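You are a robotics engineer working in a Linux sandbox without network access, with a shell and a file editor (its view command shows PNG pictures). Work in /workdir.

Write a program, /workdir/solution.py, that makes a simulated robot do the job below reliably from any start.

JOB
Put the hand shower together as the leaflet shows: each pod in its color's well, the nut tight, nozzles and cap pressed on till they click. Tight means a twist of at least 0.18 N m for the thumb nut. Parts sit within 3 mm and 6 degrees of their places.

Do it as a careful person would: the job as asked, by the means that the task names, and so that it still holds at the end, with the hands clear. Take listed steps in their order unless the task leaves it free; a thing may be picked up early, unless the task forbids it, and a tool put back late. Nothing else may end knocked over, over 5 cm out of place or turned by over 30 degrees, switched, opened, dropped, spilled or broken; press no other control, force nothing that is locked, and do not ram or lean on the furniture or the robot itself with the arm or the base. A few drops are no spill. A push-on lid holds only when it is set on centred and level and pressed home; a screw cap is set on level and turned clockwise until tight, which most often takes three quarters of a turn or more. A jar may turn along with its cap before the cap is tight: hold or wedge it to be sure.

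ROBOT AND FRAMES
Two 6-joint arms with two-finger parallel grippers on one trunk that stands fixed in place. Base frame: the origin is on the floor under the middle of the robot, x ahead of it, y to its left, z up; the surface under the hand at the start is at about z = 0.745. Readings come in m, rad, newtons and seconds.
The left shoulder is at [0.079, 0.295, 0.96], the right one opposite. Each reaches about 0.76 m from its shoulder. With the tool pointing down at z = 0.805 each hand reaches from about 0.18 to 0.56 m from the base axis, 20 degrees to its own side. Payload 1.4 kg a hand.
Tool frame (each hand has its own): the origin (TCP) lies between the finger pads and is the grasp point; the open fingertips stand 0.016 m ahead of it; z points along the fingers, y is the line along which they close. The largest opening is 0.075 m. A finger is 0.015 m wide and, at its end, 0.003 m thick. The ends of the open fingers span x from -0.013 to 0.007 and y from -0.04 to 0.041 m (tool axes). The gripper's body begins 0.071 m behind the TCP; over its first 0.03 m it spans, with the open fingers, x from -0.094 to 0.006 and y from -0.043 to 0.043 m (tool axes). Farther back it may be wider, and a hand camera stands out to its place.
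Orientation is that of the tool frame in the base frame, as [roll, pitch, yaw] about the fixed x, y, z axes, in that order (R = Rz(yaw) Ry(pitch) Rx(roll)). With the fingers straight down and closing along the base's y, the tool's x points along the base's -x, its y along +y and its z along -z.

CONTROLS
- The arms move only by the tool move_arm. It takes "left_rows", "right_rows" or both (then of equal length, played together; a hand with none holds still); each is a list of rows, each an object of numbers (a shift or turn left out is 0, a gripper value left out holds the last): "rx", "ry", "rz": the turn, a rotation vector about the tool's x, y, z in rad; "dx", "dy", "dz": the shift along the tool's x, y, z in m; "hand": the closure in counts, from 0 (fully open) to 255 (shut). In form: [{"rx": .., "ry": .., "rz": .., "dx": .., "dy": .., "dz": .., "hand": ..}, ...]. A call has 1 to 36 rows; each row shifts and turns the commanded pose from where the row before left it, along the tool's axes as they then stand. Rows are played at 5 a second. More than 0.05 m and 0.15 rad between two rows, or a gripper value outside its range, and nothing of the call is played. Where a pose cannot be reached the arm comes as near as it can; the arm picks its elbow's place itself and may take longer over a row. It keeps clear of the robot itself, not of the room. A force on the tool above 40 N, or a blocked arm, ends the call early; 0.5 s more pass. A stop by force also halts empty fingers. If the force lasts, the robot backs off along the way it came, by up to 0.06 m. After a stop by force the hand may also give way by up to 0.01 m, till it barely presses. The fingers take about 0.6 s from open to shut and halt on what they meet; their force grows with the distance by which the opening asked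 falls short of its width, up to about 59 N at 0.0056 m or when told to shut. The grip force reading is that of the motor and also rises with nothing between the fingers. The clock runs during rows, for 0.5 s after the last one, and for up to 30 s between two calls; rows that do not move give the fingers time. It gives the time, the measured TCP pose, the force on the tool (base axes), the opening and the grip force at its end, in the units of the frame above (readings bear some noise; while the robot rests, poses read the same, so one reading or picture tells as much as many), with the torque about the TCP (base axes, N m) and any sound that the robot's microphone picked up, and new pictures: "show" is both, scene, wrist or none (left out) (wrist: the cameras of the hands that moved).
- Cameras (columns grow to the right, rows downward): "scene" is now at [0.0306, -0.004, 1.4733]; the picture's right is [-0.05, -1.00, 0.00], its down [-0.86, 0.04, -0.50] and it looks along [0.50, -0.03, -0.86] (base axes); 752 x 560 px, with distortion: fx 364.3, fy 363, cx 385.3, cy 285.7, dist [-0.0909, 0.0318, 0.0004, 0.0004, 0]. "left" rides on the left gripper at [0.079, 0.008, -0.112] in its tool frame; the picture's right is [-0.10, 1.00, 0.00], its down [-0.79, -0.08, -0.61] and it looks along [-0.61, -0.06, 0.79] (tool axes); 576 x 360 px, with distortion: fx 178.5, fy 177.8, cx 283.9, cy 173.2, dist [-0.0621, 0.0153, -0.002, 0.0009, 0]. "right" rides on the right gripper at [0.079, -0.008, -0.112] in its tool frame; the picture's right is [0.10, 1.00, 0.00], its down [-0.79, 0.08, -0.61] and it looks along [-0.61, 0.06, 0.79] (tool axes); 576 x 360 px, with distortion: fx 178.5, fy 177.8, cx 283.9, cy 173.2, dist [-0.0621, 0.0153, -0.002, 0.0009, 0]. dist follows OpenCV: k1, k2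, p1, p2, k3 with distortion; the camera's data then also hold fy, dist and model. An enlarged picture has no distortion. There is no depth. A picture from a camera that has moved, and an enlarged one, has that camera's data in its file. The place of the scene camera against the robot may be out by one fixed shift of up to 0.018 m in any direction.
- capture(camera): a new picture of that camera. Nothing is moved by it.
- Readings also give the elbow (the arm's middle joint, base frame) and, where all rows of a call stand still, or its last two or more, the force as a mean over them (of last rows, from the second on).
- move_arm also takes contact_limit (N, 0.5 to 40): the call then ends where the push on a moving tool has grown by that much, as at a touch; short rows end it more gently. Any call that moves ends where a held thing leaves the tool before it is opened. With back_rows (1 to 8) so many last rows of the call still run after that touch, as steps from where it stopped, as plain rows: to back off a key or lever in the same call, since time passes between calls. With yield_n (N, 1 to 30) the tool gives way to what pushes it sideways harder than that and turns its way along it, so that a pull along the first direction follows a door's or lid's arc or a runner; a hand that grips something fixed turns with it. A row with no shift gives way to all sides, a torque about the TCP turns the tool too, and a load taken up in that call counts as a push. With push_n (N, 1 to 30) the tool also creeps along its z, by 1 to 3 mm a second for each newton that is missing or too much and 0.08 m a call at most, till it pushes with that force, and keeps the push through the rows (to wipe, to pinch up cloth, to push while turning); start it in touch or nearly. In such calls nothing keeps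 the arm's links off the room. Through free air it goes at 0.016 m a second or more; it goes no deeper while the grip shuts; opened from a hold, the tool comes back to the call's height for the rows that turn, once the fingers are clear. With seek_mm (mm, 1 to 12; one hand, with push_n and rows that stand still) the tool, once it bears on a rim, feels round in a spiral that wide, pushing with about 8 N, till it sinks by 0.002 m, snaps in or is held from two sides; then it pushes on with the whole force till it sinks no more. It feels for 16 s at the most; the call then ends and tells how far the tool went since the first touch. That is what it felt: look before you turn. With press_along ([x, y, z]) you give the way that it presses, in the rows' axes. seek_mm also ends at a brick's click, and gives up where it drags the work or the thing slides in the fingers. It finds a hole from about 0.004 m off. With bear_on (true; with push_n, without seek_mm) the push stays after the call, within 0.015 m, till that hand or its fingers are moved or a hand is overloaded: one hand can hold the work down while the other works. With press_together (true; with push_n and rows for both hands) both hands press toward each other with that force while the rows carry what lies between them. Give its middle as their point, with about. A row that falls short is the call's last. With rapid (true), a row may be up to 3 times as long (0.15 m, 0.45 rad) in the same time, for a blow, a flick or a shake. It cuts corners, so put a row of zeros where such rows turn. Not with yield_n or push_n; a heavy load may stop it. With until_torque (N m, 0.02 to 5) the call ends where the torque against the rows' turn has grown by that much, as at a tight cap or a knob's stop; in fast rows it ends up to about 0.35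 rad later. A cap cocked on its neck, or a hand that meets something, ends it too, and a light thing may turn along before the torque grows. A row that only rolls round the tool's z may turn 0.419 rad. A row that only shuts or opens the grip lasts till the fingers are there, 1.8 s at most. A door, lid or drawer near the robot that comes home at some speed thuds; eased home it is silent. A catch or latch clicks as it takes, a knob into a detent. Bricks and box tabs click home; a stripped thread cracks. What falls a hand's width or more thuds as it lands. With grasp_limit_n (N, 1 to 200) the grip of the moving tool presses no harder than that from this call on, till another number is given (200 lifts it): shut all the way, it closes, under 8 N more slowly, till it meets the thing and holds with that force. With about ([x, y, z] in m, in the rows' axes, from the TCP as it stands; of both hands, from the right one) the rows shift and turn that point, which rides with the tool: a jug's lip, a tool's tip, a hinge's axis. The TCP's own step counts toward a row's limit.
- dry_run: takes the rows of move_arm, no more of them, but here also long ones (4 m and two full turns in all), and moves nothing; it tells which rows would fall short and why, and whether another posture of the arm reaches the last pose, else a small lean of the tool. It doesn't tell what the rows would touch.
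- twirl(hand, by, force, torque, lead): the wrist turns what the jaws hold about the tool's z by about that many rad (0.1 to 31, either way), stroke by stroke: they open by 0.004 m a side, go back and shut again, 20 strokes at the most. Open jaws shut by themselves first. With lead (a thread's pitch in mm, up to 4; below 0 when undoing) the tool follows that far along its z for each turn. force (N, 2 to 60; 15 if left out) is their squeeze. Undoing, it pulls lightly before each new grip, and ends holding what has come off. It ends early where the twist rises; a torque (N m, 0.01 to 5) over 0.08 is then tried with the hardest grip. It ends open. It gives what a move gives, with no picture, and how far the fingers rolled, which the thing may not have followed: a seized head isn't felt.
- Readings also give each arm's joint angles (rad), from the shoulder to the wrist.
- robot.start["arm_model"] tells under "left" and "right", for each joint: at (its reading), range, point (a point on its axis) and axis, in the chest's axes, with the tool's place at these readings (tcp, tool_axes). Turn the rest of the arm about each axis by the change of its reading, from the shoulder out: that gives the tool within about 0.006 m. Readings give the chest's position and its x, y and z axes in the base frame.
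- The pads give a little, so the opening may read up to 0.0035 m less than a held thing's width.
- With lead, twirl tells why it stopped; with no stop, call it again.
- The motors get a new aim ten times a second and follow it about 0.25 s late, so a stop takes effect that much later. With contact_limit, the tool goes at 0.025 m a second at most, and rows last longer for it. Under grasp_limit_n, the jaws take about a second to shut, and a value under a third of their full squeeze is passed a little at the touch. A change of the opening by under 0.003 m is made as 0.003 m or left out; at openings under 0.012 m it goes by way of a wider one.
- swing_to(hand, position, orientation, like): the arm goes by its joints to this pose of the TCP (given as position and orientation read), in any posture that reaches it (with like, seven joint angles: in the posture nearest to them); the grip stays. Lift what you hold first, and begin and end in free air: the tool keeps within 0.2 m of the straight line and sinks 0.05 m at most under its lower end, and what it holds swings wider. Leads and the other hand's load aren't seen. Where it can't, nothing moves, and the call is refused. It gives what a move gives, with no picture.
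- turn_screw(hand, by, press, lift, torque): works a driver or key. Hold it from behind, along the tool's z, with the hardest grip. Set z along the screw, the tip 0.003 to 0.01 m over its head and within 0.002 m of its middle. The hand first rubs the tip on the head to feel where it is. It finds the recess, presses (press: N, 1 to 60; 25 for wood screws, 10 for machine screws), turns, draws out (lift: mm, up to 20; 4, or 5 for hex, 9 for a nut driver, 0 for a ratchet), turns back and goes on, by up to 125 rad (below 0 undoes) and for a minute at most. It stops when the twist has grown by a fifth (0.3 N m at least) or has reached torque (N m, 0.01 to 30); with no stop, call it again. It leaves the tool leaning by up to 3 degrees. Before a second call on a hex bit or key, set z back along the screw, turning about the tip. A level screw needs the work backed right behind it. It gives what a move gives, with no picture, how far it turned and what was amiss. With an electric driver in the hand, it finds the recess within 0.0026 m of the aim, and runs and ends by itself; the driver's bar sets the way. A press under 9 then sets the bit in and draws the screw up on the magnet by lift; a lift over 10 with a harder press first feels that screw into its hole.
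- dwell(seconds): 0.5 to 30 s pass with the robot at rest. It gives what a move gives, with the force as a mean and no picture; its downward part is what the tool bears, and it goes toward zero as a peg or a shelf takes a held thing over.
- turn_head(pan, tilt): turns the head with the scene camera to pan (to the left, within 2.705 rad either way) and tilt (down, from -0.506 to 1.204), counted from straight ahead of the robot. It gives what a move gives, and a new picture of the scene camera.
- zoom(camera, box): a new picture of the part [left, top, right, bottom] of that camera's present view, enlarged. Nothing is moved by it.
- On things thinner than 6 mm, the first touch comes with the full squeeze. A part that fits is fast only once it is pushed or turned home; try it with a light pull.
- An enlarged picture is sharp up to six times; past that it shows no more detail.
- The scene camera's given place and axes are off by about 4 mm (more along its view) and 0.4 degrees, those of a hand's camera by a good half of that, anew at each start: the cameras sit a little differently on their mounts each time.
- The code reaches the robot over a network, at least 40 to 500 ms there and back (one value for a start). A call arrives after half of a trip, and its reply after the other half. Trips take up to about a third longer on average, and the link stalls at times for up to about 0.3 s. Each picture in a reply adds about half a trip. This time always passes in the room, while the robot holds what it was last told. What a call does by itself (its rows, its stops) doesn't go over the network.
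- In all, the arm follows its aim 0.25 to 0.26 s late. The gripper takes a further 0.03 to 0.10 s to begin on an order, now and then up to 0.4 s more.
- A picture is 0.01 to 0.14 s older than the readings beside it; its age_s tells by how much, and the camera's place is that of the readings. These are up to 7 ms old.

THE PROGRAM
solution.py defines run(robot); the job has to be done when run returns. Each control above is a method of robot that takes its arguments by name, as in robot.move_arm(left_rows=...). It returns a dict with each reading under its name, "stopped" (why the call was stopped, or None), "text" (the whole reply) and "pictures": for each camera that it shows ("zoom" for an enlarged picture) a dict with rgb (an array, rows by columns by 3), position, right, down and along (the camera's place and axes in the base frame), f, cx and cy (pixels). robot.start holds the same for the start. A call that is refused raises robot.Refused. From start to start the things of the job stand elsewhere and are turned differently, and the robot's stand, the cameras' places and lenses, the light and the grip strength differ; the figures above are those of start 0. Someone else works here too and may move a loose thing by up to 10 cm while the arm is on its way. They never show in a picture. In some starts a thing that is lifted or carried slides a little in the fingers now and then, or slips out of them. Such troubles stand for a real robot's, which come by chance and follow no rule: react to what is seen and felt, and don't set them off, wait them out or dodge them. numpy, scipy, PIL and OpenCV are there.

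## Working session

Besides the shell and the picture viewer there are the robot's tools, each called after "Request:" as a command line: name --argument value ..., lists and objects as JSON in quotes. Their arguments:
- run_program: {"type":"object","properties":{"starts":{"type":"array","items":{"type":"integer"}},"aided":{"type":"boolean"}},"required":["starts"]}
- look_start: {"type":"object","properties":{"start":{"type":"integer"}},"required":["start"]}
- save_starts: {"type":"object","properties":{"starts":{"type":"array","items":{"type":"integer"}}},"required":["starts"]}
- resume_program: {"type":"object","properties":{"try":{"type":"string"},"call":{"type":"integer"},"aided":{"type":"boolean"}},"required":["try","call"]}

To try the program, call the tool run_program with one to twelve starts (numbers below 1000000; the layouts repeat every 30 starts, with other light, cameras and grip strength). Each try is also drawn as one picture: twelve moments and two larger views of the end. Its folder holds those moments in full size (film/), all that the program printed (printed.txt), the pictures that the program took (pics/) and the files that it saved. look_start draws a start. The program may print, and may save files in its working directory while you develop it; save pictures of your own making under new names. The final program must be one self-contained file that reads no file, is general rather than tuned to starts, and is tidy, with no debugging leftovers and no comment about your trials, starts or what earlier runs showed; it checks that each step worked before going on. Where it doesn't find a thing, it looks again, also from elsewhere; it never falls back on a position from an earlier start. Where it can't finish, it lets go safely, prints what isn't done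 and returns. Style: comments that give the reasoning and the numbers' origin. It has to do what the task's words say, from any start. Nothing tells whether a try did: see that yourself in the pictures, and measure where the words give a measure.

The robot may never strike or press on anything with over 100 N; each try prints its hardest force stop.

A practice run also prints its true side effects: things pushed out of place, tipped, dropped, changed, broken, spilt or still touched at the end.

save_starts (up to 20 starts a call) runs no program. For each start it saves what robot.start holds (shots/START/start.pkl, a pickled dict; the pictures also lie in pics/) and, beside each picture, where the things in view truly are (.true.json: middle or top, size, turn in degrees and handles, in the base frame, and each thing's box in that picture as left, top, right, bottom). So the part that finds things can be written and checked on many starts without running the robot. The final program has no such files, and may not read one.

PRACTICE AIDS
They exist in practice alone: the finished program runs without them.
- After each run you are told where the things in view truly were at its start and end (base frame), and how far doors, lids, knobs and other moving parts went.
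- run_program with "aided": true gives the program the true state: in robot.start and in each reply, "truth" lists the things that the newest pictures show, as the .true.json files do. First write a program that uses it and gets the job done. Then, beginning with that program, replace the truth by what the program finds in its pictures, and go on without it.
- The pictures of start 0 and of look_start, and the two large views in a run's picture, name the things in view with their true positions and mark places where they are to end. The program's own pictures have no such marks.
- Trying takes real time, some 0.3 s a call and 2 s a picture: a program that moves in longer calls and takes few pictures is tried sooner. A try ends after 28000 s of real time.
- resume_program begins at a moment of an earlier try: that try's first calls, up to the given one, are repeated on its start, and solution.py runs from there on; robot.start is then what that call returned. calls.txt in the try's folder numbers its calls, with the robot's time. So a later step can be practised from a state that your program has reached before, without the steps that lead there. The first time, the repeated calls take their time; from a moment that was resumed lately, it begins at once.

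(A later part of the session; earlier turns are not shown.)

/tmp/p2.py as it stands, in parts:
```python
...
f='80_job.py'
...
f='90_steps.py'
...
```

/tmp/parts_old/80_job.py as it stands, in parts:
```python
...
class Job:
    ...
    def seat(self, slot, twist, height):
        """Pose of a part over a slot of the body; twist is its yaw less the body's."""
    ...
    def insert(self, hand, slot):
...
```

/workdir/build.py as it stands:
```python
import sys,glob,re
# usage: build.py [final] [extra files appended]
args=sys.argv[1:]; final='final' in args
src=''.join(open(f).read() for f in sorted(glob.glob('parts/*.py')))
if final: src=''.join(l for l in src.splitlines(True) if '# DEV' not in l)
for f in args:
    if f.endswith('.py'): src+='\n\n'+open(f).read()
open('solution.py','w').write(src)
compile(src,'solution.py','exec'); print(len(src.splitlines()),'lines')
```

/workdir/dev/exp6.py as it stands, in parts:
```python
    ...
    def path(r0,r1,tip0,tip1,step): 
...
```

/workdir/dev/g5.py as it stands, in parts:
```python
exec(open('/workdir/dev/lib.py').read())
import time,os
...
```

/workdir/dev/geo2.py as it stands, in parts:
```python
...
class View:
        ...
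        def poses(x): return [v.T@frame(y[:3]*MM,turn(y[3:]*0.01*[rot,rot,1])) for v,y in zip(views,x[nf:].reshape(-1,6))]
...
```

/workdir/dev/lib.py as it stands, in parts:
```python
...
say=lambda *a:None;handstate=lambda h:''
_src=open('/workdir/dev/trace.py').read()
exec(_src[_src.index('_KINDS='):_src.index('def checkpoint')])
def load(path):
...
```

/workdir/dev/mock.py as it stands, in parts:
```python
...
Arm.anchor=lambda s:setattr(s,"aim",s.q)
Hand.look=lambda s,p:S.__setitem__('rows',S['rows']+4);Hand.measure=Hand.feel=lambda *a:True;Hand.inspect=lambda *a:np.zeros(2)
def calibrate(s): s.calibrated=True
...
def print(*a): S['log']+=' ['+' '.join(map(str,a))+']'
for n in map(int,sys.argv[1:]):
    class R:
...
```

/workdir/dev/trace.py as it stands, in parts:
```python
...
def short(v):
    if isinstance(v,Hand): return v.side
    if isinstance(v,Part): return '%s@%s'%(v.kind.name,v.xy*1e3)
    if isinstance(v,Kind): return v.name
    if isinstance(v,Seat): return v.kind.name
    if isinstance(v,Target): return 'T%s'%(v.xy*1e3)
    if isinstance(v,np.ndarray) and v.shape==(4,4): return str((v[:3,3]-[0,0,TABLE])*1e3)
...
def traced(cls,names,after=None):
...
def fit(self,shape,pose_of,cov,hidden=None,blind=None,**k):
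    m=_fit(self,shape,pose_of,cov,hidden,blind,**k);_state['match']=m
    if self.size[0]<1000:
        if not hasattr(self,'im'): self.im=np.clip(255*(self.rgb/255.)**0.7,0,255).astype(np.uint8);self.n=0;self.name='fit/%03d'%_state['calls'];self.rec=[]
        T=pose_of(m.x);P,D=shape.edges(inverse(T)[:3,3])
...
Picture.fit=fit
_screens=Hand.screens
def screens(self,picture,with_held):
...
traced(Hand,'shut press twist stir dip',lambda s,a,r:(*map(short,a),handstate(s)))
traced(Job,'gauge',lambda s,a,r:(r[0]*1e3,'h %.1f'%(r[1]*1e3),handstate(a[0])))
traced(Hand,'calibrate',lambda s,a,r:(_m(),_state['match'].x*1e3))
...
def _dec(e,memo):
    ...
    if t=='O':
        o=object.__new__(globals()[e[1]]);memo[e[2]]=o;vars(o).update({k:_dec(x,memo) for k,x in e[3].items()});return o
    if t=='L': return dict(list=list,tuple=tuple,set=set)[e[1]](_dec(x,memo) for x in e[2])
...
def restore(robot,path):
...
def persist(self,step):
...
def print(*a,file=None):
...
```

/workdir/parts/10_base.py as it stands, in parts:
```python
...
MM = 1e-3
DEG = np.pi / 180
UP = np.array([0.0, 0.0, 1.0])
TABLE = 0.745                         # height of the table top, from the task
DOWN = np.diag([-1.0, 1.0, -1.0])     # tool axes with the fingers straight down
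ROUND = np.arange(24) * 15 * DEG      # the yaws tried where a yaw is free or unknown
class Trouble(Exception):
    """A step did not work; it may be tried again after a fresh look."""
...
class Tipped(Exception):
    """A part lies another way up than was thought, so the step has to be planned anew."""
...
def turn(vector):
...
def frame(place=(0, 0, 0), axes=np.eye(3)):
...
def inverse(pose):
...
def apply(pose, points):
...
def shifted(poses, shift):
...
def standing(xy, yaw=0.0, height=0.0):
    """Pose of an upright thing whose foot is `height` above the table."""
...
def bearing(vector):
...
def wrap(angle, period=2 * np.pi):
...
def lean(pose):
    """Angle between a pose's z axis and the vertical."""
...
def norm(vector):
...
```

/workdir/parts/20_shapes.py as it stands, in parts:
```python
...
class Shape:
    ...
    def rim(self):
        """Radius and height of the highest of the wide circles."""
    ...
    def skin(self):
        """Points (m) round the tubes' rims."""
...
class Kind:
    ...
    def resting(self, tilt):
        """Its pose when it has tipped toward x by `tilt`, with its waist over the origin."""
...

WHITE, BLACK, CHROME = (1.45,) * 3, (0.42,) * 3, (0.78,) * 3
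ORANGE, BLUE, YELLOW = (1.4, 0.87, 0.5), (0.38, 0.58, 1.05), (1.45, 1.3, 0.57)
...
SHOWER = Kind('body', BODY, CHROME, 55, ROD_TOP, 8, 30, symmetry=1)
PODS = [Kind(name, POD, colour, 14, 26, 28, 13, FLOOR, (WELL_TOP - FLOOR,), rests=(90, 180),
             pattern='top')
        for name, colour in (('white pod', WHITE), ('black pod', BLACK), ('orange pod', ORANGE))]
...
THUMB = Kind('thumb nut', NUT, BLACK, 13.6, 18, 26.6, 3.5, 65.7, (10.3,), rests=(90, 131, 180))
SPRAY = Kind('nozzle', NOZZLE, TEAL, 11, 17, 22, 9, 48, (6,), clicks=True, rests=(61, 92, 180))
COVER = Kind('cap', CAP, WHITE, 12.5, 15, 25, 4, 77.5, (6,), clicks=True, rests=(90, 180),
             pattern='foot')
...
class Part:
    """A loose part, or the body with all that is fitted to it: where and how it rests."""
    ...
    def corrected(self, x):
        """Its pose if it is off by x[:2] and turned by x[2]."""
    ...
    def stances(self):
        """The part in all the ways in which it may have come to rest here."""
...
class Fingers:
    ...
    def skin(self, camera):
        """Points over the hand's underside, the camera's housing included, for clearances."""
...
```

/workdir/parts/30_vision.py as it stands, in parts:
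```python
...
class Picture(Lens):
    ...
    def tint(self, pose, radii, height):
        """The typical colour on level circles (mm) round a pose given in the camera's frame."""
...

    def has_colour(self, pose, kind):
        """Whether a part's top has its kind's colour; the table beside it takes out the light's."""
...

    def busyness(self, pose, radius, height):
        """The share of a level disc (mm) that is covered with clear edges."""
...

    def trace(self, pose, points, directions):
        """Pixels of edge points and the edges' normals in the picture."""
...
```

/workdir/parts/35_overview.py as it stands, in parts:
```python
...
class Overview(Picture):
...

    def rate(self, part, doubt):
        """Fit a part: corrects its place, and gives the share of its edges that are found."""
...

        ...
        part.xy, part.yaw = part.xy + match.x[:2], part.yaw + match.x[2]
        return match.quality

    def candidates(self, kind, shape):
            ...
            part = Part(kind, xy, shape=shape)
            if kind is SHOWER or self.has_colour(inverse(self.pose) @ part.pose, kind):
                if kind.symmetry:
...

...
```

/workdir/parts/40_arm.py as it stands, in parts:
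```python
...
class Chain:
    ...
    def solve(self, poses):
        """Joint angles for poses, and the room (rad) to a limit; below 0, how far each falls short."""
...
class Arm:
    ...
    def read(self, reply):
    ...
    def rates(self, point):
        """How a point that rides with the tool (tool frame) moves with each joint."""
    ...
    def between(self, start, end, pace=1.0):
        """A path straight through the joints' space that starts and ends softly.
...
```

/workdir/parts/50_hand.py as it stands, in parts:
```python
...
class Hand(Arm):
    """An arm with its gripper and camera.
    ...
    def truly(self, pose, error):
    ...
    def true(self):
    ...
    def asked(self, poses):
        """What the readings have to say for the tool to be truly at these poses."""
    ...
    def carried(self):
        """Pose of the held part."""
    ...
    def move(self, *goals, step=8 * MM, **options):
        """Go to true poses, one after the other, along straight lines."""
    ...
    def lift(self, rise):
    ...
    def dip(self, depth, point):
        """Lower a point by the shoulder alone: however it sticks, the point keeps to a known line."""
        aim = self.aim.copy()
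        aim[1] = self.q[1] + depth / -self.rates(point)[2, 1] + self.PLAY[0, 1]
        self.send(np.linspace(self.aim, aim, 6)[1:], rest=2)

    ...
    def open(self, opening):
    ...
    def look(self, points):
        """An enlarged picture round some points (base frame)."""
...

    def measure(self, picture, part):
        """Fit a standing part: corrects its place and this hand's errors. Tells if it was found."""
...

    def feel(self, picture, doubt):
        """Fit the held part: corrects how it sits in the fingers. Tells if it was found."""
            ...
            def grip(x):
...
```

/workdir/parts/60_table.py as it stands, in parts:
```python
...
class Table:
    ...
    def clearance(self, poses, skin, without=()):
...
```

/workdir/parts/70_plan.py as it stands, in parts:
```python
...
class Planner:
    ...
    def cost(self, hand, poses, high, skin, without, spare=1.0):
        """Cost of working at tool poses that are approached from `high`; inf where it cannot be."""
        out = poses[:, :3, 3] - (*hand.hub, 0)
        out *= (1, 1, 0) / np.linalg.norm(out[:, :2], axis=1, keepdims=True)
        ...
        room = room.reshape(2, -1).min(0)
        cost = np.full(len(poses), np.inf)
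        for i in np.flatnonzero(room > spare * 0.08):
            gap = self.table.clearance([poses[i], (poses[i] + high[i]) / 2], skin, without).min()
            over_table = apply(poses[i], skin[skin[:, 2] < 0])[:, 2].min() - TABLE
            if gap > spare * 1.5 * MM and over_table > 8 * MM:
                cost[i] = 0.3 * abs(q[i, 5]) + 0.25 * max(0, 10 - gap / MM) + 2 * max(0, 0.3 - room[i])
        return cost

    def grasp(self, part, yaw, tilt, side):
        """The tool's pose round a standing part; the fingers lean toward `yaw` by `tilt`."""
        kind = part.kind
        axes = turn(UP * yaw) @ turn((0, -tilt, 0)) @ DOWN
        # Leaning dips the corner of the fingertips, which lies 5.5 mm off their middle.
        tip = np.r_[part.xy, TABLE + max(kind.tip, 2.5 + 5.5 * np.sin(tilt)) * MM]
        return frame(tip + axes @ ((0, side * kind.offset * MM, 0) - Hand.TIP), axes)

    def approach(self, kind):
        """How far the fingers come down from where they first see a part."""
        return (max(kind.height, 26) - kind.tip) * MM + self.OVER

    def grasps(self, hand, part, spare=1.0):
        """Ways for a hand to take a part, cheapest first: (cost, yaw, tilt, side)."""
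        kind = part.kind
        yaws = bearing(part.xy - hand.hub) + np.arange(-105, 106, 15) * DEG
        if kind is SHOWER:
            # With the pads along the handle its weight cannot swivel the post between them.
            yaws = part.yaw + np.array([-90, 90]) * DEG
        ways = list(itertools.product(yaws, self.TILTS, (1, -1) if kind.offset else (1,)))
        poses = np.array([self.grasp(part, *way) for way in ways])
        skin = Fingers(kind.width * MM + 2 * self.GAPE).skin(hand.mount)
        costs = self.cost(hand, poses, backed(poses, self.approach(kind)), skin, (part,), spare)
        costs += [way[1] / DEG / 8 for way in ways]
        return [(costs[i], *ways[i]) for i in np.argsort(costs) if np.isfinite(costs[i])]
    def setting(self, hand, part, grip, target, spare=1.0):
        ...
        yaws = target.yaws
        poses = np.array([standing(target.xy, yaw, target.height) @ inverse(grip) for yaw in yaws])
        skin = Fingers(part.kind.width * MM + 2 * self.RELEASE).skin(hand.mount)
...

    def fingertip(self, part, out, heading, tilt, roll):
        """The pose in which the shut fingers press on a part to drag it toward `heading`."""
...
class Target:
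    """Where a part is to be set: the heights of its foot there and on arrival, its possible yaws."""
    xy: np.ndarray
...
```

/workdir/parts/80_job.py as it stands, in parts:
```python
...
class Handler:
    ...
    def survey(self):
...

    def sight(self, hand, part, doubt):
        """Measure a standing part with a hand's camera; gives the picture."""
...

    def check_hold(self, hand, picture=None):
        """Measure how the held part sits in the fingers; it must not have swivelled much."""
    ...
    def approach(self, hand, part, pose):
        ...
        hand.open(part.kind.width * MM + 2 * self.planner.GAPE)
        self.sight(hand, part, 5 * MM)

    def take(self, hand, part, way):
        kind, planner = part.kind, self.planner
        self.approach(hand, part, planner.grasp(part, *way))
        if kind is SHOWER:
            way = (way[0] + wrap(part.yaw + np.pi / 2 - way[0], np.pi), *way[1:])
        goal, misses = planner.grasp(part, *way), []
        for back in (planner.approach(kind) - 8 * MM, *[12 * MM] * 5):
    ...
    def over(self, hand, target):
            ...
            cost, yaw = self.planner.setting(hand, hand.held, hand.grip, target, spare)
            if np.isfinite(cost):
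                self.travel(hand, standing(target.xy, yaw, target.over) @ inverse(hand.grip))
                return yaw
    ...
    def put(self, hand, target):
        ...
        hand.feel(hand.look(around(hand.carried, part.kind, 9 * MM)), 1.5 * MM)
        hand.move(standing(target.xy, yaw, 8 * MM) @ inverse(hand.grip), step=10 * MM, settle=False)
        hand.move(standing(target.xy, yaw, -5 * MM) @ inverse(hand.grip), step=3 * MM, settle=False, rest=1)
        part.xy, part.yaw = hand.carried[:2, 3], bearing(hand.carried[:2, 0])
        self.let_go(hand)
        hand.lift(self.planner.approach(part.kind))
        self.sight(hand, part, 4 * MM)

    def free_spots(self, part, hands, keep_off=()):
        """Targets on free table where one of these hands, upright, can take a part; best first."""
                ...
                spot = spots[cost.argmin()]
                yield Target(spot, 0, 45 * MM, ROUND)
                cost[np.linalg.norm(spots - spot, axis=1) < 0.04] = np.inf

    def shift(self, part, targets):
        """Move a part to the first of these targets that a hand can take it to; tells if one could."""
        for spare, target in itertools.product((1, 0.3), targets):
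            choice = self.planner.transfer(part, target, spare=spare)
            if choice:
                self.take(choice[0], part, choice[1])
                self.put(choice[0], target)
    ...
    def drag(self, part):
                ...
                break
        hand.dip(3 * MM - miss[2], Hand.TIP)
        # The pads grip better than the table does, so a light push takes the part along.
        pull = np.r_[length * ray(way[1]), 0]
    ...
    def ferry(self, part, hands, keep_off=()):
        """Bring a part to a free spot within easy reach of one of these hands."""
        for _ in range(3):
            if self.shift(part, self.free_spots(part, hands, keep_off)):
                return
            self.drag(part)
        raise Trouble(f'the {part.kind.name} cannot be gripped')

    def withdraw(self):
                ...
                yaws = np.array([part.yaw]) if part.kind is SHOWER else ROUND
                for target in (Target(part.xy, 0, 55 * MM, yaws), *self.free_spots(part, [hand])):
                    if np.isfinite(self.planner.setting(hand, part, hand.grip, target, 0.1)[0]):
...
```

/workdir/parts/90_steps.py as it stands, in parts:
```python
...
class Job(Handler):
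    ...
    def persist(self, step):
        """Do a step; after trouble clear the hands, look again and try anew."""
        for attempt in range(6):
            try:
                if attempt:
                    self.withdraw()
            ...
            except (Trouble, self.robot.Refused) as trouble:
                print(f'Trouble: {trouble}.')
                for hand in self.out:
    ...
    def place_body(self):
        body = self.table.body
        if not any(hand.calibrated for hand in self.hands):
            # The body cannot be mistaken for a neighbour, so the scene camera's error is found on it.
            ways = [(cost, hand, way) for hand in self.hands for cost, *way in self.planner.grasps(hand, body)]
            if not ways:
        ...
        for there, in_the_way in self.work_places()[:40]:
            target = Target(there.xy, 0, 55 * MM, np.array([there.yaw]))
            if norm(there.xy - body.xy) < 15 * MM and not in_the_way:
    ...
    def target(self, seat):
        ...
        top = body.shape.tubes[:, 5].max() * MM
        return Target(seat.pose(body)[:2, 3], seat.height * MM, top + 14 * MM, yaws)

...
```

```bash
cd /workdir && cat > /tmp/e.py <<'EOF'
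import sys;sys.path.insert(0,'/workdir/dev');from ed import *
B,S,V,O,A,H,T,P,J,X=[f for f in sorted(__import__('os').listdir('parts')) if f.endswith('.py')]
between(V,'''    def has_colour(self, pose, kind):''','''    def busyness(''','')
sub(O,'''    def rate(self, part, doubt):''','''    def has_colour(self, part):
        """Whether a part's top has its kind's colour; the table beside it takes out the light's."""
        if part.kind.colour is CHROME:
            return True
        pose, (radius, height) = inverse(self.pose) @ standing(part.xy), part.kind.shape.rim()
        seen = (self.tint(pose, (radius / 2, radius - 3, radius - 1.5), height)
                / self.tint(pose, (radius + 16, radius + 22), height / 2))
        due = np.array(part.kind.colour)
        vivid = norm(due / due.mean() - 1)
        # Glare pales a colour by up to a half. Brightness varies more; it only tells greys apart.
        return (norm(seen / seen.mean() - due / due.mean()) < 0.15 + 0.5 * vivid
                and (vivid > 0.1 or np.log(seen.mean()) / np.log(due.mean()) > 0.3))

    def rate(self, part, doubt):''')
sub(O,"        return match.quality\n","        return match.quality * self.has_colour(part)\n")
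sub(O,"if kind is SHOWER or self.has_colour(inverse(self.pose) @ part.pose, kind):","if self.has_colour(part):")
sub(S,"WHITE, BLACK, CHROME = (1.45,) * 3, (0.42,) * 3, (0.78,) * 3","WHITE, BLACK, CHROME = (1.45,) * 3, (0.42,) * 3, ()     # chrome mirrors whatever is about")

# hand
between(H,'''    def measure(self, picture, part):''','''    def feel(self''','''    def match(self, picture, part, screens):
        """Fit a part on the table; the unknowns are its place and yaw, and this hand's errors."""
        cov = np.zeros((9, 9))
        cov[:3, :3] = np.diag([part.doubt, part.doubt, (6 if part.tilt else 3) * DEG]) ** 2
        cov[3:, 3:] = self.doubt

        def pose_of(x):
            return inverse(self.truly(self.pose, self.error + x[3:]) @ self.mount) @ part.corrected(x)

        # Work on the body can turn it by several degrees, which the coarse search does not cover.
        hops = np.outer((-10, -5, 5, 10), np.eye(9)[2]) * DEG if part.kind.symmetry else ()
        return picture.fit(part.shape, pose_of, cov, *screens, hops=hops)

    def measure(self, picture, part):
        """Correct a part's place and this hand's errors from a picture; tells if it was found."""
        match = self.match(picture, part, self.screens(picture, with_held=True))
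        if match.quality < self.FOUND:
            return False
        part.xy, part.yaw, part.doubt = part.xy + match.x[:2], part.yaw + match.x[2], 1.5 * MM
        self.error, self.doubt = self.error + match.x[3:], match.cov[3:, 3:]
        return True

    def recognise(self, picture, part):
        """Find which way up a small part lies; tells whether that is news."""
        kind, screens = part.kind, self.screens(picture, with_held=False)
        match, stance = self.match(picture, part, screens), part
        if match.quality < 0.7:
            rival, other = max(((self.match(picture, other, screens), other) for other in part.stances()),
                               key=lambda found: found[0].quality)
            if rival.quality > max(self.SURE, match.quality + 0.1):
                match, stance = rival, other
        tilt, yaw = stance.tilt, stance.yaw
        eye = inverse(match.pose)[:3, 3]
        end, height = ('top', kind.shape.rim()[1]) if eye[2] > 0 else ('foot', 0)
        if kind.pattern and match.quality > self.SURE and abs(eye[2] - height * MM) > 0.25 * norm(eye):
            # Edges cover a third or more of a patterned end, and under a tenth of a plain one.
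            if (picture.busyness(match.pose, 10, height) > 0.17) != (end == kind.pattern):
                tilt, yaw = 180 - tilt, yaw + np.pi
        news = tilt != part.tilt or tilt % 180 and abs(wrap(yaw - part.yaw)) > 20 * DEG
        part.tilt, part.yaw = tilt, yaw
        return bool(news)

''')
sub(H,'''        aim[1] = self.q[1] + depth / -self.rates(point)[2, 1] + self.PLAY[0, 1]
''','''        aim[1] = max(aim[1], self.q[1] + self.PLAY[0, 1]) + depth / -self.rates(point)[2, 1]
''')
# planner
between(P,'''        out = poses[:, :3, 3] - (*hand.hub, 0)''','''    def approach(self, kind):''','''        cost = np.full(len(poses), np.inf)
        over_table = (poses[:, 2, :3] @ skin[skin[:, 2] < 0].T).min(1) + poses[:, 2, 3] - TABLE
        if over_table.max() < 8 * MM:
            return cost
        out = poses[:, :3, 3] - (*hand.hub, 0)
        out *= (1, 1, 0) / np.linalg.norm(out[:, :2], axis=1, keepdims=True)
        # The pose has to stay in reach when the camera has corrected it by a centimetre.
        q, room = hand.chain.solve(hand.asked(shifted([poses, high], spare * 12 * MM * out)))
        room = room.reshape(2, -1).min(0)
        for i in np.flatnonzero((room > spare * 0.08) & (over_table > 8 * MM)):
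            gap = self.table.clearance([poses[i], (poses[i] + high[i]) / 2], skin, without).min()
            if gap > spare * 1.5 * MM:
                cost[i] = (0.3 * abs(q[i, 5]) + 2 * max(0, 0.3 - room[i])
                           + 0.25 * max(0, 10 - gap / MM, 14 - over_table[i] / MM))
        return cost

    def grasp(self, part, yaw, tilt, side):
        """The tool's pose round a part; the fingers lean by `tilt` toward `yaw` from the part's."""
        kind = part.kind
        axes = turn(UP * (part.yaw + yaw)) @ turn((0, -tilt, 0)) @ DOWN
        tip = np.r_[part.xy, TABLE + kind.tip * MM]
        if part.tilt:
            tip = apply(part.pose, kind.waist) + axes @ (Hand.TIP - Hand.PADS[:3, 3])
        # Leaning dips the corner of the fingertips, which lies 5.5 mm off their middle.
        tip[2] = max(tip[2], TABLE + (2.5 + 5.5 * max(0, np.sin(tilt))) * MM)
        return frame(tip + axes @ ((0, side * kind.offset * MM, 0) - Hand.TIP), axes)

''')
between(P,'''        yaws = bearing(part.xy - hand.hub) + np.arange(-105''','''        poses = np.array([self.grasp(part, *way)''','''        yaws, tilts = bearing(part.xy - hand.hub) - part.yaw + np.arange(-105, 106, 15) * DEG, self.TILTS
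        if kind is SHOWER:
            # With the pads along the handle its weight cannot swivel the post between them.
            yaws = np.array([-90, 90]) * DEG
        if part.tilt:
            # The hand stands a part up by swinging from one lean to the opposite one.
            yaws, tilts = (0, np.pi) if part.tilt < 180 else yaws, np.r_[tilts, -37 * DEG, -40 * DEG]
        ways = list(itertools.product(yaws, tilts, (1, -1) if kind.offset else (1,)))
''')
sub(P,"costs += [way[1] / DEG / 8 for way in ways]","costs += [abs(way[1]) / DEG / 8 for way in ways]")
sub(P,"standing(target.xy, yaw, target.height) @ inverse(grip) for yaw in yaws","target.pose(part, yaw, target.height) @ inverse(grip) for yaw in yaws")
between(P,'''    """Where a part is to be set: the heights''','','''    """Where and how a part is to be set."""
    xy: np.ndarray
    yaws: np.ndarray         # that it may have there
    tilt: int = 0
    height: float = 0.0      # above the table
    over: float = 50 * MM    # height at which it arrives

    def pose(self, part, yaw, height):
        return standing(self.xy, yaw, height) @ part.kind.resting(self.tilt * DEG)
''')
# handler
between(J,'''    def sight(self, hand, part, doubt):''','''    def check_hold(''','''    def sight(self, hand, part, doubt, any_way_up=False):
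        """Measure a part on the table with a hand's camera; gives the picture."""
        part.doubt = max(part.doubt, doubt)
        margin = 3 * np.sqrt(part.doubt ** 2 + hand.doubt[0, 0]) + 8 * MM
        picture = hand.look(around(part.pose, part.kind, margin))
        news = any_way_up and hand.recognise(picture, part)
        if not hand.measure(picture, part):
            raise Trouble(f'the {part.kind.name} is not where it was')
        if news:
            raise Tipped(f'the {part.kind.name} lies {part.tilt} degrees from upright')
        return picture

''')
sub(J,'''        self.sight(hand, part, 5 * MM)

    def take''','''        self.sight(hand, part, 5 * MM, any_way_up=bool(part.kind.rests))

    def take''')
sub(J,'''        if kind is SHOWER:
            way = (way[0] + wrap(part.yaw + np.pi / 2 - way[0], np.pi), *way[1:])
''','')
sub(J,"self.travel(hand, standing(target.xy, yaw, target.over) @ inverse(hand.grip))","self.travel(hand, target.pose(hand.held, yaw, target.over) @ inverse(hand.grip))")
between(J,'''        hand.move(standing(target.xy, yaw, 8 * MM)''','''        self.let_go(hand)
        hand.lift(self.planner''','''        hand.move(target.pose(part, yaw, 8 * MM) @ inverse(hand.grip), step=10 * MM, settle=False)
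        hand.move(target.pose(part, yaw, -5 * MM) @ inverse(hand.grip), step=3 * MM, settle=False, rest=1)
        there = hand.carried @ inverse(part.kind.resting(target.tilt * DEG))
        part.xy, part.yaw, part.tilt = there[:2, 3], bearing(there[:2, 0]), target.tilt
''')
sub(J,"def free_spots(self, part, hands, keep_off=()):","def free_spots(self, part, hands, keep_off=(), tilt=0):")
sub(J,'''                yield Target(spot, 0, 45 * MM, ROUND)
''','''                # A part is laid on its side only in such a way that it can be stood up from there.
                yaws = [yaw for yaw in ROUND if not tilt % 180
                        or self.planner.transfer(Part(part.kind, spot, yaw, tilt), Target(spot, ROUND))]
                if yaws:
                    yield Target(spot, np.array(yaws), tilt)
''')
between(J,'''        for spare, target in itertools.product((1, 0.3), targets):''','''            choice =''','''        for spare, target in ((spare, target) for target in targets for spare in (1, 0.3)):
''')
between(J,'''        hand.dip(3 * MM - miss[2], Hand.TIP)''','''        # The pads grip better''','''        for _ in range(3):
            # At this reach the shoulder sticks so hard that one dip may fall short.
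            gap = hand.true[2, 3] - planner.fingertip(part, *way)[2, 3]
            if gap > 1.5 * MM:
                hand.dip(gap + 2 * MM, Hand.TIP)
''')
between(J,'''        """Bring a part to a free spot within easy reach''','''        raise Trouble(f'the {part.kind.name} cannot be gripped')''','''        """Bring a part to stand upright on a free spot within easy reach of one of these hands."""
        for _ in range(5):
            # A hand tips a part by a quarter turn at most; failing that, it lays it more handily.
            tilts = [tilt for tilt in (0, *part.kind.rests) if 0 <= part.tilt - tilt < 95]
            if not any(self.shift(part, self.free_spots(part, hands, keep_off, tilt)) for tilt in tilts):
                self.drag(part)
            elif not part.tilt:
                return
''')
between(J,'''                for target in (Target(part.xy, 0, 55 * MM, yaws)''','''                    if np.isfinite(''','''                spots = [part.xy] + [target.xy for target in self.free_spots(part, [hand])]
                for tilt, spot in itertools.product((0, *part.kind.rests), spots):
                    target = Target(spot, yaws, tilt)
''')
# steps
between(X,'''        for attempt in range(6):
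            try:
                if attempt:''','''                print(f'Trouble''','''        lost = False
        for _ in range(10):
            try:
                if lost:
                    self.withdraw()
                    self.survey()
                return step()
            except Tipped as news:
                print(f'Seen: {news}.')
                lost = False
            except (Trouble, self.robot.Refused) as trouble:
                lost = True
''')
sub(X,"Target(there.xy, 0, 55 * MM, np.array([there.yaw]))","Target(there.xy, np.array([there.yaw]), over=55 * MM)")
sub(X,"Target(seat.pose(body)[:2, 3], seat.height * MM, top + 14 * MM, yaws)","Target(seat.pose(body)[:2, 3], yaws, height=seat.height * MM, over=top + 14 * MM)")
sub(X,'''                if choice:
                    self.take(choice[0], parts[0]''','''                if choice and not parts[0].tilt:
                    self.take(choice[0], parts[0]''')
between(X,'''        if not any(hand.calibrated for hand in self.hands):''','''            ways = [(cost''','''        if not any(hand.error.any() for hand in self.hands):
            # The body cannot be mistaken for a neighbour, so the scene camera's error is found on it.
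''')
EOF
python3 /tmp/e.py; (./py dev/g5.py runs/019_start[67]* > /tmp/a.txt &); ./py dev/g5.py runs/025_start{42,59,55} runs/019_start8*; sleep 15; cat /tmp/a.txt; ls -d runs/*/survey.pkl | wc -l
```

```text
025_start42 14 6.1s ['orange pod q0.94 e9 tilt 0/180', 'cap q0.81 e10 tilt 0/180', 'white pod q0.70 e9 tilt 0/180', 'nozzle q0.57 e6 tilt 0/61']
025_start59 14 6.4s ['orange pod q0.95 e10 tilt 0/180', 'nozzle q0.86 e10 tilt 0/180', 'cap q0.72 e10 tilt 0/180', 'black pod q0.82 e9 tilt 90/90']
025_start55 14 7.2s ['body q0.48 e4 tilt 0/0', 'nozzle q0.58 e4 tilt 0/93', 'black pod q0.84 e3 tilt 90/91', 'white pod q0.63 e4 tilt 90/92']
019_start80 14 6.2s []
019_start83 14 6.4s []
019_start85 14 5.9s ['spreader plate q0.91 e25 tilt 0/0']
019_start88 14 6.1s []
019_start60 14 6.0s []
019_start61 14 5.6s []
019_start63 14 5.9s []
019_start66 14 6.5s []
019_start67 14 5.9s []
019_start72 14 5.8s []
019_start73 14 6.4s []
019_start77 14 6.2s []
15
```

```bash
cd /workdir && sed -i 's/^Hand.look=lambda/Hand.recognise=lambda *a:False\nHand.look=lambda/' dev/mock.py && python3 - <<'EOF'
s=open('/workdir/dev/mock.py').read()
s=s.replace("for n in map(int,sys.argv[1:]):","""if os.environ.get('TIP'):
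    def run(R):
        j=Job(R);j.survey();rng=np.random.default_rng(S['n'])
        for p in [p for p in j.table.loose if p.kind.rests]:
            if min(norm(p.xy-h.hub) for h in j.hands)>0.6: continue
            p.tilt=int(rng.choice(p.kind.rests));p.yaw=rng.uniform(0,6.28);S['log']+='\\n   %s %d:'%(p.kind.name,p.tilt)
            try: j.ferry(p,j.hands)
            except Trouble as e: print(e)
    _put=Handler.put
    def put(self,hand,t):
        S['log']+='>%d'%t.tilt;_put(self,hand,t);S['log']+='(%d)'%(180-lean(hand.true)/DEG)
    Handler.put=put
for n in map(int,sys.argv[1:]):""")
open('/workdir/dev/mock.py','w').write(s)
EOF
(TIP=1 ./py dev/mock.py 12 25 0 > /tmp/m1.txt 2>&1 &) ; TIP=1 timeout 560 ./py dev/mock.py 1 3 6 > /tmp/m2.txt 2>&1; sleep 10; cat /tmp/m1.txt /tmp/m2.txt | cut -c1-220 | head -70
```

```text
12 robot 594s cpu 377s body [547.  35.] 
   white pod 180: whi:l0>180(0) whi:l53>90(38) whi:l-40>0(50)
   black pod 90: bla:l0>90(0) bla:l-40>0(49)
   orange pod 90: ora:l50>0(40)
   nozzle 61: noz:l24>0(37)
   nozzle 180: noz:r0>180(0) noz:r0>180(0) noz:r0>180(0) noz:r0>180(0) noz:r0>180(0) [the nozzle cannot be gripped]
   nozzle 180: noz:r0>180(0) noz:r0>180(0) noz:r0>180(0) noz:r0>180(0) noz:r0>180(0) [the nozzle cannot be gripped]
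   thumb nut 90: thu:r8>90(7) thu:r-40>0(49)
   cap 180: cap:r16>180(16) cap:r50>90(40) cap:r-40>0(50)
1 robot 595s cpu 144s body [ 528. -144.] 
   white pod 90: whi:l0>90(0) whi:l-37>0(52)
   black pod 180: bla:l-37>90(53) bla:r50>0(39)
   orange pod 180: ora:l53>90(37) ora:l-40>0(49)
   nozzle 180: noz:l50>92(38) noz:l-40>0(51)
   nozzle 61: noz:r24>0(36)
   nozzle 180: noz:r50>92(38) noz:r-40>0(51)
   nozzle 61: noz:r24>0(37)
   thumb nut 90: thu:l0>90(0) thu:r-40>0(49)
   cap 180: cap:r0>180(0) cap:r0>180(0) cap:r0>180(0) cap:r0>180(0) cap:r0>180(0) [the cap cannot be gripped]
3 robot 499s cpu 154s body [577.  82.] 
   white pod 180: whi:l53>90(37) whi:l-40>0(50)
   black pod 90: bla:r-37>0(52)
   orange pod 180: ora:l0>180(0) ora:l0>180(0) ora:l0>180(0) ora:l0>180(0) ora:l0>180(0) [the orange pod cannot be gripped]
   nozzle 92: noz:r-40>0(51)
   nozzle 92: noz:r0>61(30) noz:r24>0(37)
   nozzle 92: noz:l0>61(30) noz:r32>0(29)
   nozzle 61: noz:l24>0(36)
   thumb nut 90: thu:l-40>0(49)
   cap 90: cap:l-40>0(49)
6 robot 532s cpu 200s body [531.   9.] 
   white pod 90: whi:l-40>0(49)
   black pod 180: bla:l53>90(37) bla:l-40>0(49)
   orange pod 180: ora:l0>180(0) ora:l0>180(0) ora:l0>180(0) ora:l0>180(0) ora:l0>180(0) [the orange pod cannot be gripped]
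   nozzle 92: noz:r0>61(31) noz:r24>0(37)
   nozzle 92: noz:r0>61(30) noz:l24>0(37)
   nozzle 180: noz:r50>92(38) noz:r-40>0(51)
   thumb nut 131: thu:r0>90(40) thu:r-40>0(50)
   cap 90: cap:r0>90(0) cap:r-40>0(50)
```

```bash
cd /workdir && cat > dev/g8.py <<'EOF'
import sys;sys.argv=sys.argv[:1]
exec(open('/workdir/dev/mock.py').read())
import builtins;print=builtins.print
n=3
class R:
    start=pickle.load(open(f'/workdir/shots/{n}/start.pkl','rb'))
    class Refused(Exception): pass
S.update(n=n,rows=0,turn=0,log='',truth=json.load(open(f'/workdir/shots/{n}/pics/000_scene.true.json'))['things'])
j=Job(R);j.survey();p=[p for p in j.table.loose if p.kind is PODS[2]][0];p.tilt=180;print(p.xy*1e3,[(q.kind.name,(q.xy*1e3).round()) for q in j.table.loose if norm(q.xy-p.xy)<0.2])
for h in j.hands:
    t=time.time();g=j.planner.grasps(h,p);print(h.side,time.time()-t,[(round(wrap(p.yaw+w[1])/DEG),round(w[2]/DEG)) for w in g if w[2]>0.8 or w[2]<0])
t=time.time()
for tg in j.free_spots(p,j.hands,(),90):
    t1=time.time();c=j.planner.transfer(p,tg);print(tg.xy*1e3,tg.yaws/DEG,bool(c),'%.1f %.1f'%(t1-t,time.time()-t1));t=time.time()
import cProfile,pstats
cProfile.run('j.planner.transfer(p,tg)','/tmp/pr');pstats.Stats('/tmp/pr').sort_stats('cumtime').print_stats(14)
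EOF
./py dev/g8.py | cut -c1-260
```

```text
[421. 341.] [('orange pod', array([421., 341.])), ('spacer ring', array([527., 233.])), ('spreader plate', array([460., 436.]))]
left 0.13734102249145508 [(-99, -37), (111, -37), (6, 46), (-9, 46), (21, 46), (-24, 46), (36, 46), (-39, 46), (51, 46), (-54, 46), (66, 46), (-69, 46), (81, 46), (6, 50), (-9, 50), (21, 50), (-99, -40), (111, -40), (-24, 50), (36, 50), (-39, 50), (51, 50), (-
right 0.07850003242492676 []
[440. 310.] [120. 240. 255.] False 2.2 0.3
[380. 370.] [ 75.  90. 105. 120. 135. 150. 165. 180. 195. 210. 225. 240. 255.] True 1.4 0.3
[380. 310.] [105. 120. 135. 150. 165. 180. 195. 210. 225. 240. 255. 270. 285.] True 1.5 0.3
[410. 280.] [ 75. 105. 120. 135. 150. 165. 180. 195. 210. 225. 240. 255. 270. 285.] True 1.5 0.3
[350. 340.] [ 60.  75.  90. 105. 120. 135. 150. 165. 210. 225. 240. 255. 270. 285. 300. 315.] True 1.6 0.4
[350. 400.] [ 75.  90. 105. 120. 135. 150. 165. 180. 210. 225. 240. 255. 270. 285.] True 1.5 0.3
[350. 280.] [ 75.  90. 105. 120. 135. 150. 195. 210. 225. 240. 255. 270. 285. 300. 315.] True 1.8 0.3
[380. 250.] [ 90. 105. 120. 135. 150. 165. 180. 195. 210. 225. 240. 255.] True 1.7 0.3
[485. 340.] [ 90. 105. 120. 135. 150. 165. 180. 195. 210. 225. 240. 255.] False 1.5 0.4
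[410. 220.] [ 90. 105. 120. 135. 150. 165. 180. 195. 210. 225. 270.] True 1.7 0.3
[350. 445.] [ 90. 105. 120. 135. 150. 165. 180. 195. 210. 225. 240. 255. 270. 285.] True 1.5 0.3
Sat Dec 26 20:12:29 2026    /tmp/pr

         495989 function calls in 0.503 seconds

   Ordered by: cumulative time
   List reduced from 161 to 14 due to restriction <14>

   ncalls  tottime  percall  cumtime  percall filename:lineno(function)
        1    0.000    0.000    0.503    0.503 {built-in method builtins.exec}
        1    0.000    0.000    0.503    0.503 <string>:1(<module>)
        1    0.001    0.001    0.503    0.503 <string>:1295(transfer)
      115    0.003    0.000    0.328    0.003 <string>:1236(cost)
        2    0.001    0.000    0.321    0.160 <string>:1269(grasps)
      113    0.004    0.000    0.166    0.001 <string>:1286(setting)
        4    0.002    0.001    0.126    0.032 <string>:954(asked)
     1432    0.012    0.000    0.119    0.000 <string>:940(truly)
        4    0.010    0.002    0.110    0.028 <string>:762(solve)
      139    0.011    0.000    0.087    0.001 <string>:1197(clearance)
      104    0.013    0.000    0.066    0.001 <string>:747(forward)
      139    0.001    0.000    0.060    0.000 <string>:1192(tubes)
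```

```bash
cd /workdir && cat > /tmp/e.py <<'EOF'
import sys;sys.path.insert(0,'/workdir/dev');from ed import *
B,S,V,O,A,H,T,P,J,X=[f for f in sorted(__import__('os').listdir('parts')) if f.endswith('.py')]
between(J,'''                # A part is laid on its side only''','''                cost[np.linalg''','''                yaws = self.planner.handy(part.kind, spot, tilt)
                if len(yaws):
                    yield Target(spot, yaws, tilt)
''')
sub(P,'''    def fingertip(self''','''    def handy(self, kind, spot, tilt):
        """The yaws in which to lay a part down so that a hand can tip it further up from there."""
        def tips(yaw):
            return bool(self.transfer(Part(kind, spot, yaw, tilt), Target(spot, ROUND, 90 * (tilt > 95))))

        if tilt % 180:
            return ROUND[[tips(yaw) for yaw in ROUND]]
        return ROUND if not tilt or tips(0) else []

    def fingertip(self''')
EOF
python3 /tmp/e.py; (TIP=1 ./py dev/mock.py 12 0 > /tmp/m1.txt 2>&1 &) ; TIP=1 timeout 560 ./py dev/mock.py 1 3 6 > /tmp/m2.txt 2>&1; cat /tmp/m1.txt /tmp/m2.txt | cut -c1-220 | grep "180\|robot\|\["
cat > dev/e26.py <<'EOF'
import glob
def run(robot):
    c=np.array(robot.start['arm_model']['left']['tcp']) if 0 else None
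    truth=robot.turn_head(pan=0.0,tilt=0.95)['truth']
    for d in glob.glob('/workdir/runs/025_start*'):
        t0=pickle.load(open(d+'/survey.pkl','rb'))['truth']
        if norm(np.array(t0[0]['centre'])-truth[0]['centre'])<0.003: break
    job=restore(robot,max(glob.glob(d+'/ck_*.pkl'),key=lambda f:int(f.split('_')[-1][:-4])));T=job.table
    job.persist(job.survey)
    K={'white':PODS[0],'black':PODS[1],'orange':PODS[2],'nozzle':SPRAY,'nut':THUMB,'cap':COVER}
    for t in truth:
        if t['tilt']:
            k=[k for w,k in K.items() if w in t['name']][0];at=[Part(k,t['centre'][:2])]
            def step():
                at[0]=p=min((p for p in T.loose if p.kind is k),key=lambda p:norm(p.xy-at[0].xy));job.ferry(p,job.hands)
            print('RIGHT',t['name'],t['tilt'])
            try: job.persist(step)
            except Hopeless: print('hopeless');job.withdraw()
    job.park();print([(t['name'],t['tilt']) for t in job.robot.turn_head(pan=0.0,tilt=0.95)['truth'] if t['tilt']])
EOF
python3 - <<'EOF'
s=open('/workdir/dev/trace.py').read()
s=s.replace("traced(Job,'gauge'","traced(Hand,'recognise',lambda s,a,r:(r,a[1].tilt,'%.0f'%(a[1].yaw/DEG)))\ntraced(Picture,'busyness',lambda s,a,r:(a[2],'%.2f'%r))\ntraced(Job,'gauge'")
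s=s.replace("return '%s@%s'%(v.kind.name,v.xy*1e3)","return '%s@%s%s'%(v.kind.name,v.xy*1e3,'/%d'%v.tilt if v.tilt else '')")
s=s.replace("return 'T%s'%(v.xy*1e3)","return 'T%s/%d'%(v.xy*1e3,v.tilt)")
s=s.replace("    if self.size[0]<1000:\n","    if self.size[0]<1000 and not _state.get('quiet'):\n")
s=s.replace("_screens=Hand.screens","""_stances=Part.stances
_rec=Hand.recognise
def recognise(self,picture,part):
    _state['quiet']=1
    try: return _rec(self,picture,part)
    finally: _state['quiet']=0
Hand.recognise=recognise
_screens=Hand.screens""")
s=s.replace("o=object.__new__(globals()[e[1]]);memo[e[2]]=o;","o=object.__new__(globals()[e[1]]);memo[e[2]]=o;e[1]=='Part' and setattr(o,'tilt',0);")
open('/workdir/dev/trace.py','w').write(s)
EOF
python3 build.py dev/trace.py dev/e26.py; tail -n1 runs/025_start*/calls.txt
```

```text
1 robot 562s cpu 232s body [ 528. -144.] 
   black pod 180: bla:l-37>90(53) bla:r50>0(39)
   orange pod 180: ora:l53>90(37) ora:l-40>0(49)
   nozzle 180: noz:l50>92(38) noz:l-40>0(51)
   nozzle 180: noz:r50>92(38) noz:r-40>0(51)
   cap 180: DRAG:cap 0.333 [  8. 188.   0.   0.] DRAG:cap 0.263 [  8. 188.   0.   0.] DRAG:cap 0.193 [  8. 188.   0.   0.] DRAG:cap 0.123 [  8. 188.   0.   0.] DRAG:cap 0.053 [  8. 188.  44. -90.] [the right arm cannot r
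3 robot 464s cpu 82s body [577.  82.] 
   white pod 180: whi:l53>90(37) whi:l-40>0(50)
   orange pod 180: DRAG:ora 0.363 [  6. 186.   0.   0.] ora:l-37>90(53) ora:l-40>0(50)
6 robot 500s cpu 99s body [531.   9.] 
   black pod 180: bla:l53>90(37) bla:l-40>0(49)
   orange pod 180: DRAG:ora 0.370 [-33. 147.   0.   0.] ora:l-40>90(51) ora:r-40>0(49)
   nozzle 180: noz:r50>92(38) noz:r-40>0(51)
2150 lines
==> runs/025_start42/calls.txt <==
260 437.6 s zoom

==> runs/025_start55/calls.txt <==
255 409.0 s zoom

==> runs/025_start59/calls.txt <==
263 417.4 s zoom
```

```bash
cd /workdir && cat > dev/g8.py <<'EOF'
import sys,os;sys.argv=sys.argv[:1]+['3'];os.environ['TIP']='1'
src=open('/workdir/dev/mock.py').read()
exec(src[:src.index('for n in map(int')])
import builtins
def drag(j,p):
    P=builtins.print
    P(p.xy*1e3,p.tilt,[(q.kind.name,(q.xy*1e3).round()) for q in j.table.loose if norm(q.xy-p.xy)<0.2])
    for h in j.hands:
        g=j.planner.grasps(h,p);P(h.side,len(g),[(round(wrap(p.yaw+w[1])/DEG),round(w[2]/DEG)) for w in g if w[2]>0.8 or w[2]<0])
    for tg in j.free_spots(p,j.hands):
        P(tg.xy*1e3,len(j.planner.handy(p.kind,tg.xy,180)),len(j.planner.handy(p.kind,tg.xy,90)),bool(j.planner.transfer(p,Target(tg.xy,ROUND,180))),bool(j.planner.transfer(p,Target(tg.xy,ROUND,90))))
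    sys.exit()
Handler.drag=drag
exec(src[src.index('for n in map(int'):])
EOF
./py dev/g8.py | cut -c1-400
```

```text
[421. 341.] 180 [('white pod', array([410., 160.])), ('orange pod', array([421., 341.])), ('spacer ring', array([527., 233.])), ('spreader plate', array([460., 436.]))]
left 123 [(-99, -37), (111, -37), (6, 46), (-9, 46), (21, 46), (-24, 46), (36, 46), (-39, 46), (51, 46), (-54, 46), (66, 46), (-69, 46), (6, 50), (-9, 50), (21, 50), (-99, -40), (111, -40), (-24, 50), (36, 50), (-39, 50), (51, 50), (-54, 50), (66, 50), (96, -37), (-69, 50), (81, 46), (-9, 53), (21, 53), (6, 53), (-24, 53), (36, 53), (-39, 53), (51, 53), (-54, 53), (66, 53), (-69, 53), (81, 50)]
right 0 []
[410. 340.] 0 0 True False
[440. 310.] 0 3 True False
[380. 370.] 0 13 True False
[380. 310.] 0 13 True False
[410. 280.] 0 11 True False
[350. 340.] 0 16 True False
[350. 400.] 0 14 True False
[350. 280.] 0 11 True False
[380. 250.] 0 13 True False
[485. 340.] 0 12 True False
[350. 445.] 0 14 True False
[365. 490.] 0 15 True False
```

```bash
cd /workdir && cat > /tmp/e.py <<'EOF'
import sys;sys.path.insert(0,'/workdir/dev');from ed import *
B,S,V,O,A,H,T,P,J,X=[f for f in sorted(__import__('os').listdir('parts')) if f.endswith('.py')]
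between(P,'''    def pose(self, part, yaw, height):''','','''    def tool(self, part, grip, yaw, height):
        """The pose of a tool that holds a part here; a lying one is rolled so that the hand is on top."""
        roll = -bearing(grip[2, :2]) if self.tilt % 180 else 0
        return (standing(self.xy, yaw, height) @ part.kind.resting(self.tilt * DEG)
                @ frame(axes=turn(UP * roll)) @ inverse(grip))
''')
sub(P,"target.pose(part, yaw, target.height) @ inverse(grip) for yaw in yaws","target.tool(part, grip, yaw, target.height) for yaw in yaws")
sub(J,"target.pose(hand.held, yaw, target.over) @ inverse(hand.grip))","target.tool(hand.held, hand.grip, yaw, target.over))")
between(J,'''        hand.move(target.pose(part, yaw, 8 * MM)''','''        self.let_go(hand)
        hand.lift(self.planner''','''        hand.move(target.tool(part, hand.grip, yaw, 8 * MM), step=10 * MM, settle=False)
        hand.move(target.tool(part, hand.grip, yaw, -5 * MM), step=3 * MM, settle=False, rest=1)
        part.xy, part.tilt = apply(hand.carried, part.kind.waist)[:2], target.tilt
        part.yaw = bearing(hand.carried[:2, 2 if part.tilt % 180 else 0])
''')
EOF
python3 /tmp/e.py; (TIP=1 ./py dev/mock.py 12 0 > /tmp/m1.txt 2>&1 &) ; TIP=1 timeout 560 ./py dev/mock.py 1 3 6 > /tmp/m2.txt 2>&1; cat /tmp/m1.txt /tmp/m2.txt | cut -c1-220 | grep "180\|robot\|\["; python3 build.py dev/trace.py dev/e26.py
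```

```text
2153 linesgrep: (standard input): binary file matches
```

Request:
resume_program --try "025_start42" --call 260 --aided true

```text
start 42: the program ran to its end; ended at 1338 s after 381 calls; force stops 0; side effects: none; picture: runs/026_start42/film.png
truly, at the start (base frame, m): hand shower body middle [0.555, -0.039, 0.783], turned -84.0 degrees; white filter pod middle [0.558, 0.336, 0.758], turned 62.0 degrees; black filter pod middle [0.472, 0.403, 0.758], turned -104.0 degrees; orange filter pod middle [0.437, 0.154, 0.758], turned 84.0 degrees; spacer ring middle [0.569, 0.222, 0.754], turned -131.0 degrees; spreader plate middle [0.795, 0.325, 0.754], turned -20.0 degrees; rotor middle [0.421, 0.294, 0.752], turned -99.0 degrees; face plate middle [0.623, -0.37, 0.76], turned -25.0 degrees; spray nozzle middle [0.423, 0.093, 0.754], turned 58.0 degrees; spray nozzle middle [0.405, -0.08, 0.754], turned -147.0 degrees; spray nozzle middle [0.741, -0.045, 0.754], turned 11.0 degrees; spray nozzle middle [0.4, -0.03, 0.754], turned -21.0 degrees; thumb nut middle [0.525, -0.208, 0.754], turned -100.0 degrees; center cap middle [0.588, -0.241, 0.752], turned -79.0 degrees; glass shade middle [0.47, -0.645, 0.775], turned -73.0 degrees; glass shade middle [0.645, -0.585, 0.775], turned -90.0 degrees
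truly, at the end (base frame, m): hand shower body middle [0.412, -0.105, 0.783], turned -86.0 degrees; white filter pod middle [0.513, 0.399, 0.758], turned 154.0 degrees; black filter pod middle [0.48, 0.398, 0.758], turned -104.0 degrees; orange filter pod middle [0.469, 0.154, 0.758], turned 66.0 degrees; spacer ring middle [0.569, 0.222, 0.754], turned -131.0 degrees; spreader plate middle [0.411, 0.464, 0.754], turned 26.0 degrees; rotor middle [0.421, 0.294, 0.752], turned -99.0 degrees; face plate middle [0.623, -0.37, 0.76], turned -25.0 degrees; spray nozzle middle [0.422, 0.092, 0.754], turned 58.0 degrees; spray nozzle middle [0.492, -0.304, 0.756], turned 170.0 degrees; spray nozzle middle [0.49, -0.142, 0.754], turned 83.0 degrees; spray nozzle middle [0.406, 0.218, 0.754], turned 85.0 degrees; thumb nut middle [0.528, -0.194, 0.754], turned -161.0 degrees; center cap middle [0.466, -0.4, 0.752], turned -81.0 degrees; glass shade middle [0.47, -0.645, 0.775], turned -73.0 degrees
RIGHT white filter pod 180
Seen: the white pod lies 180 degrees from upright.
Trouble: the white pod is not where it was.
Seen: the white pod lies 180 degrees from upright.
Trouble: the white pod is not where it was.
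Seen: the white pod lies 180 degrees from upright.
Trouble: the white pod is not where it was.
Seen: the white pod lies 180 degrees from upright.
Trouble: the white pod is not where it was.
Seen: the white pod lies 180 degrees from upright.
Trouble: the white pod is not where it was.
hopeless
RIGHT orange filter pod 180
RIGHT spray nozzle 61
Seen: the nozzle lies 61 degrees from upright.
Trouble: the nozzle is not where it was.
Trouble: the nozzle is not where it was.
Trouble: the nozzle is not where it was.
Seen: the nozzle lies 180 degrees from upright.
Trouble: the nozzle is not where it was.
Seen: the nozzle lies 180 degrees from upright.
Trouble: the nozzle cannot be gripped.
RIGHT center cap 180
[('white filter pod', 180), ('orange filter pod', 180), ('spray nozzle', 93), ('spray nozzle', 180), ('center cap', 180)]
```

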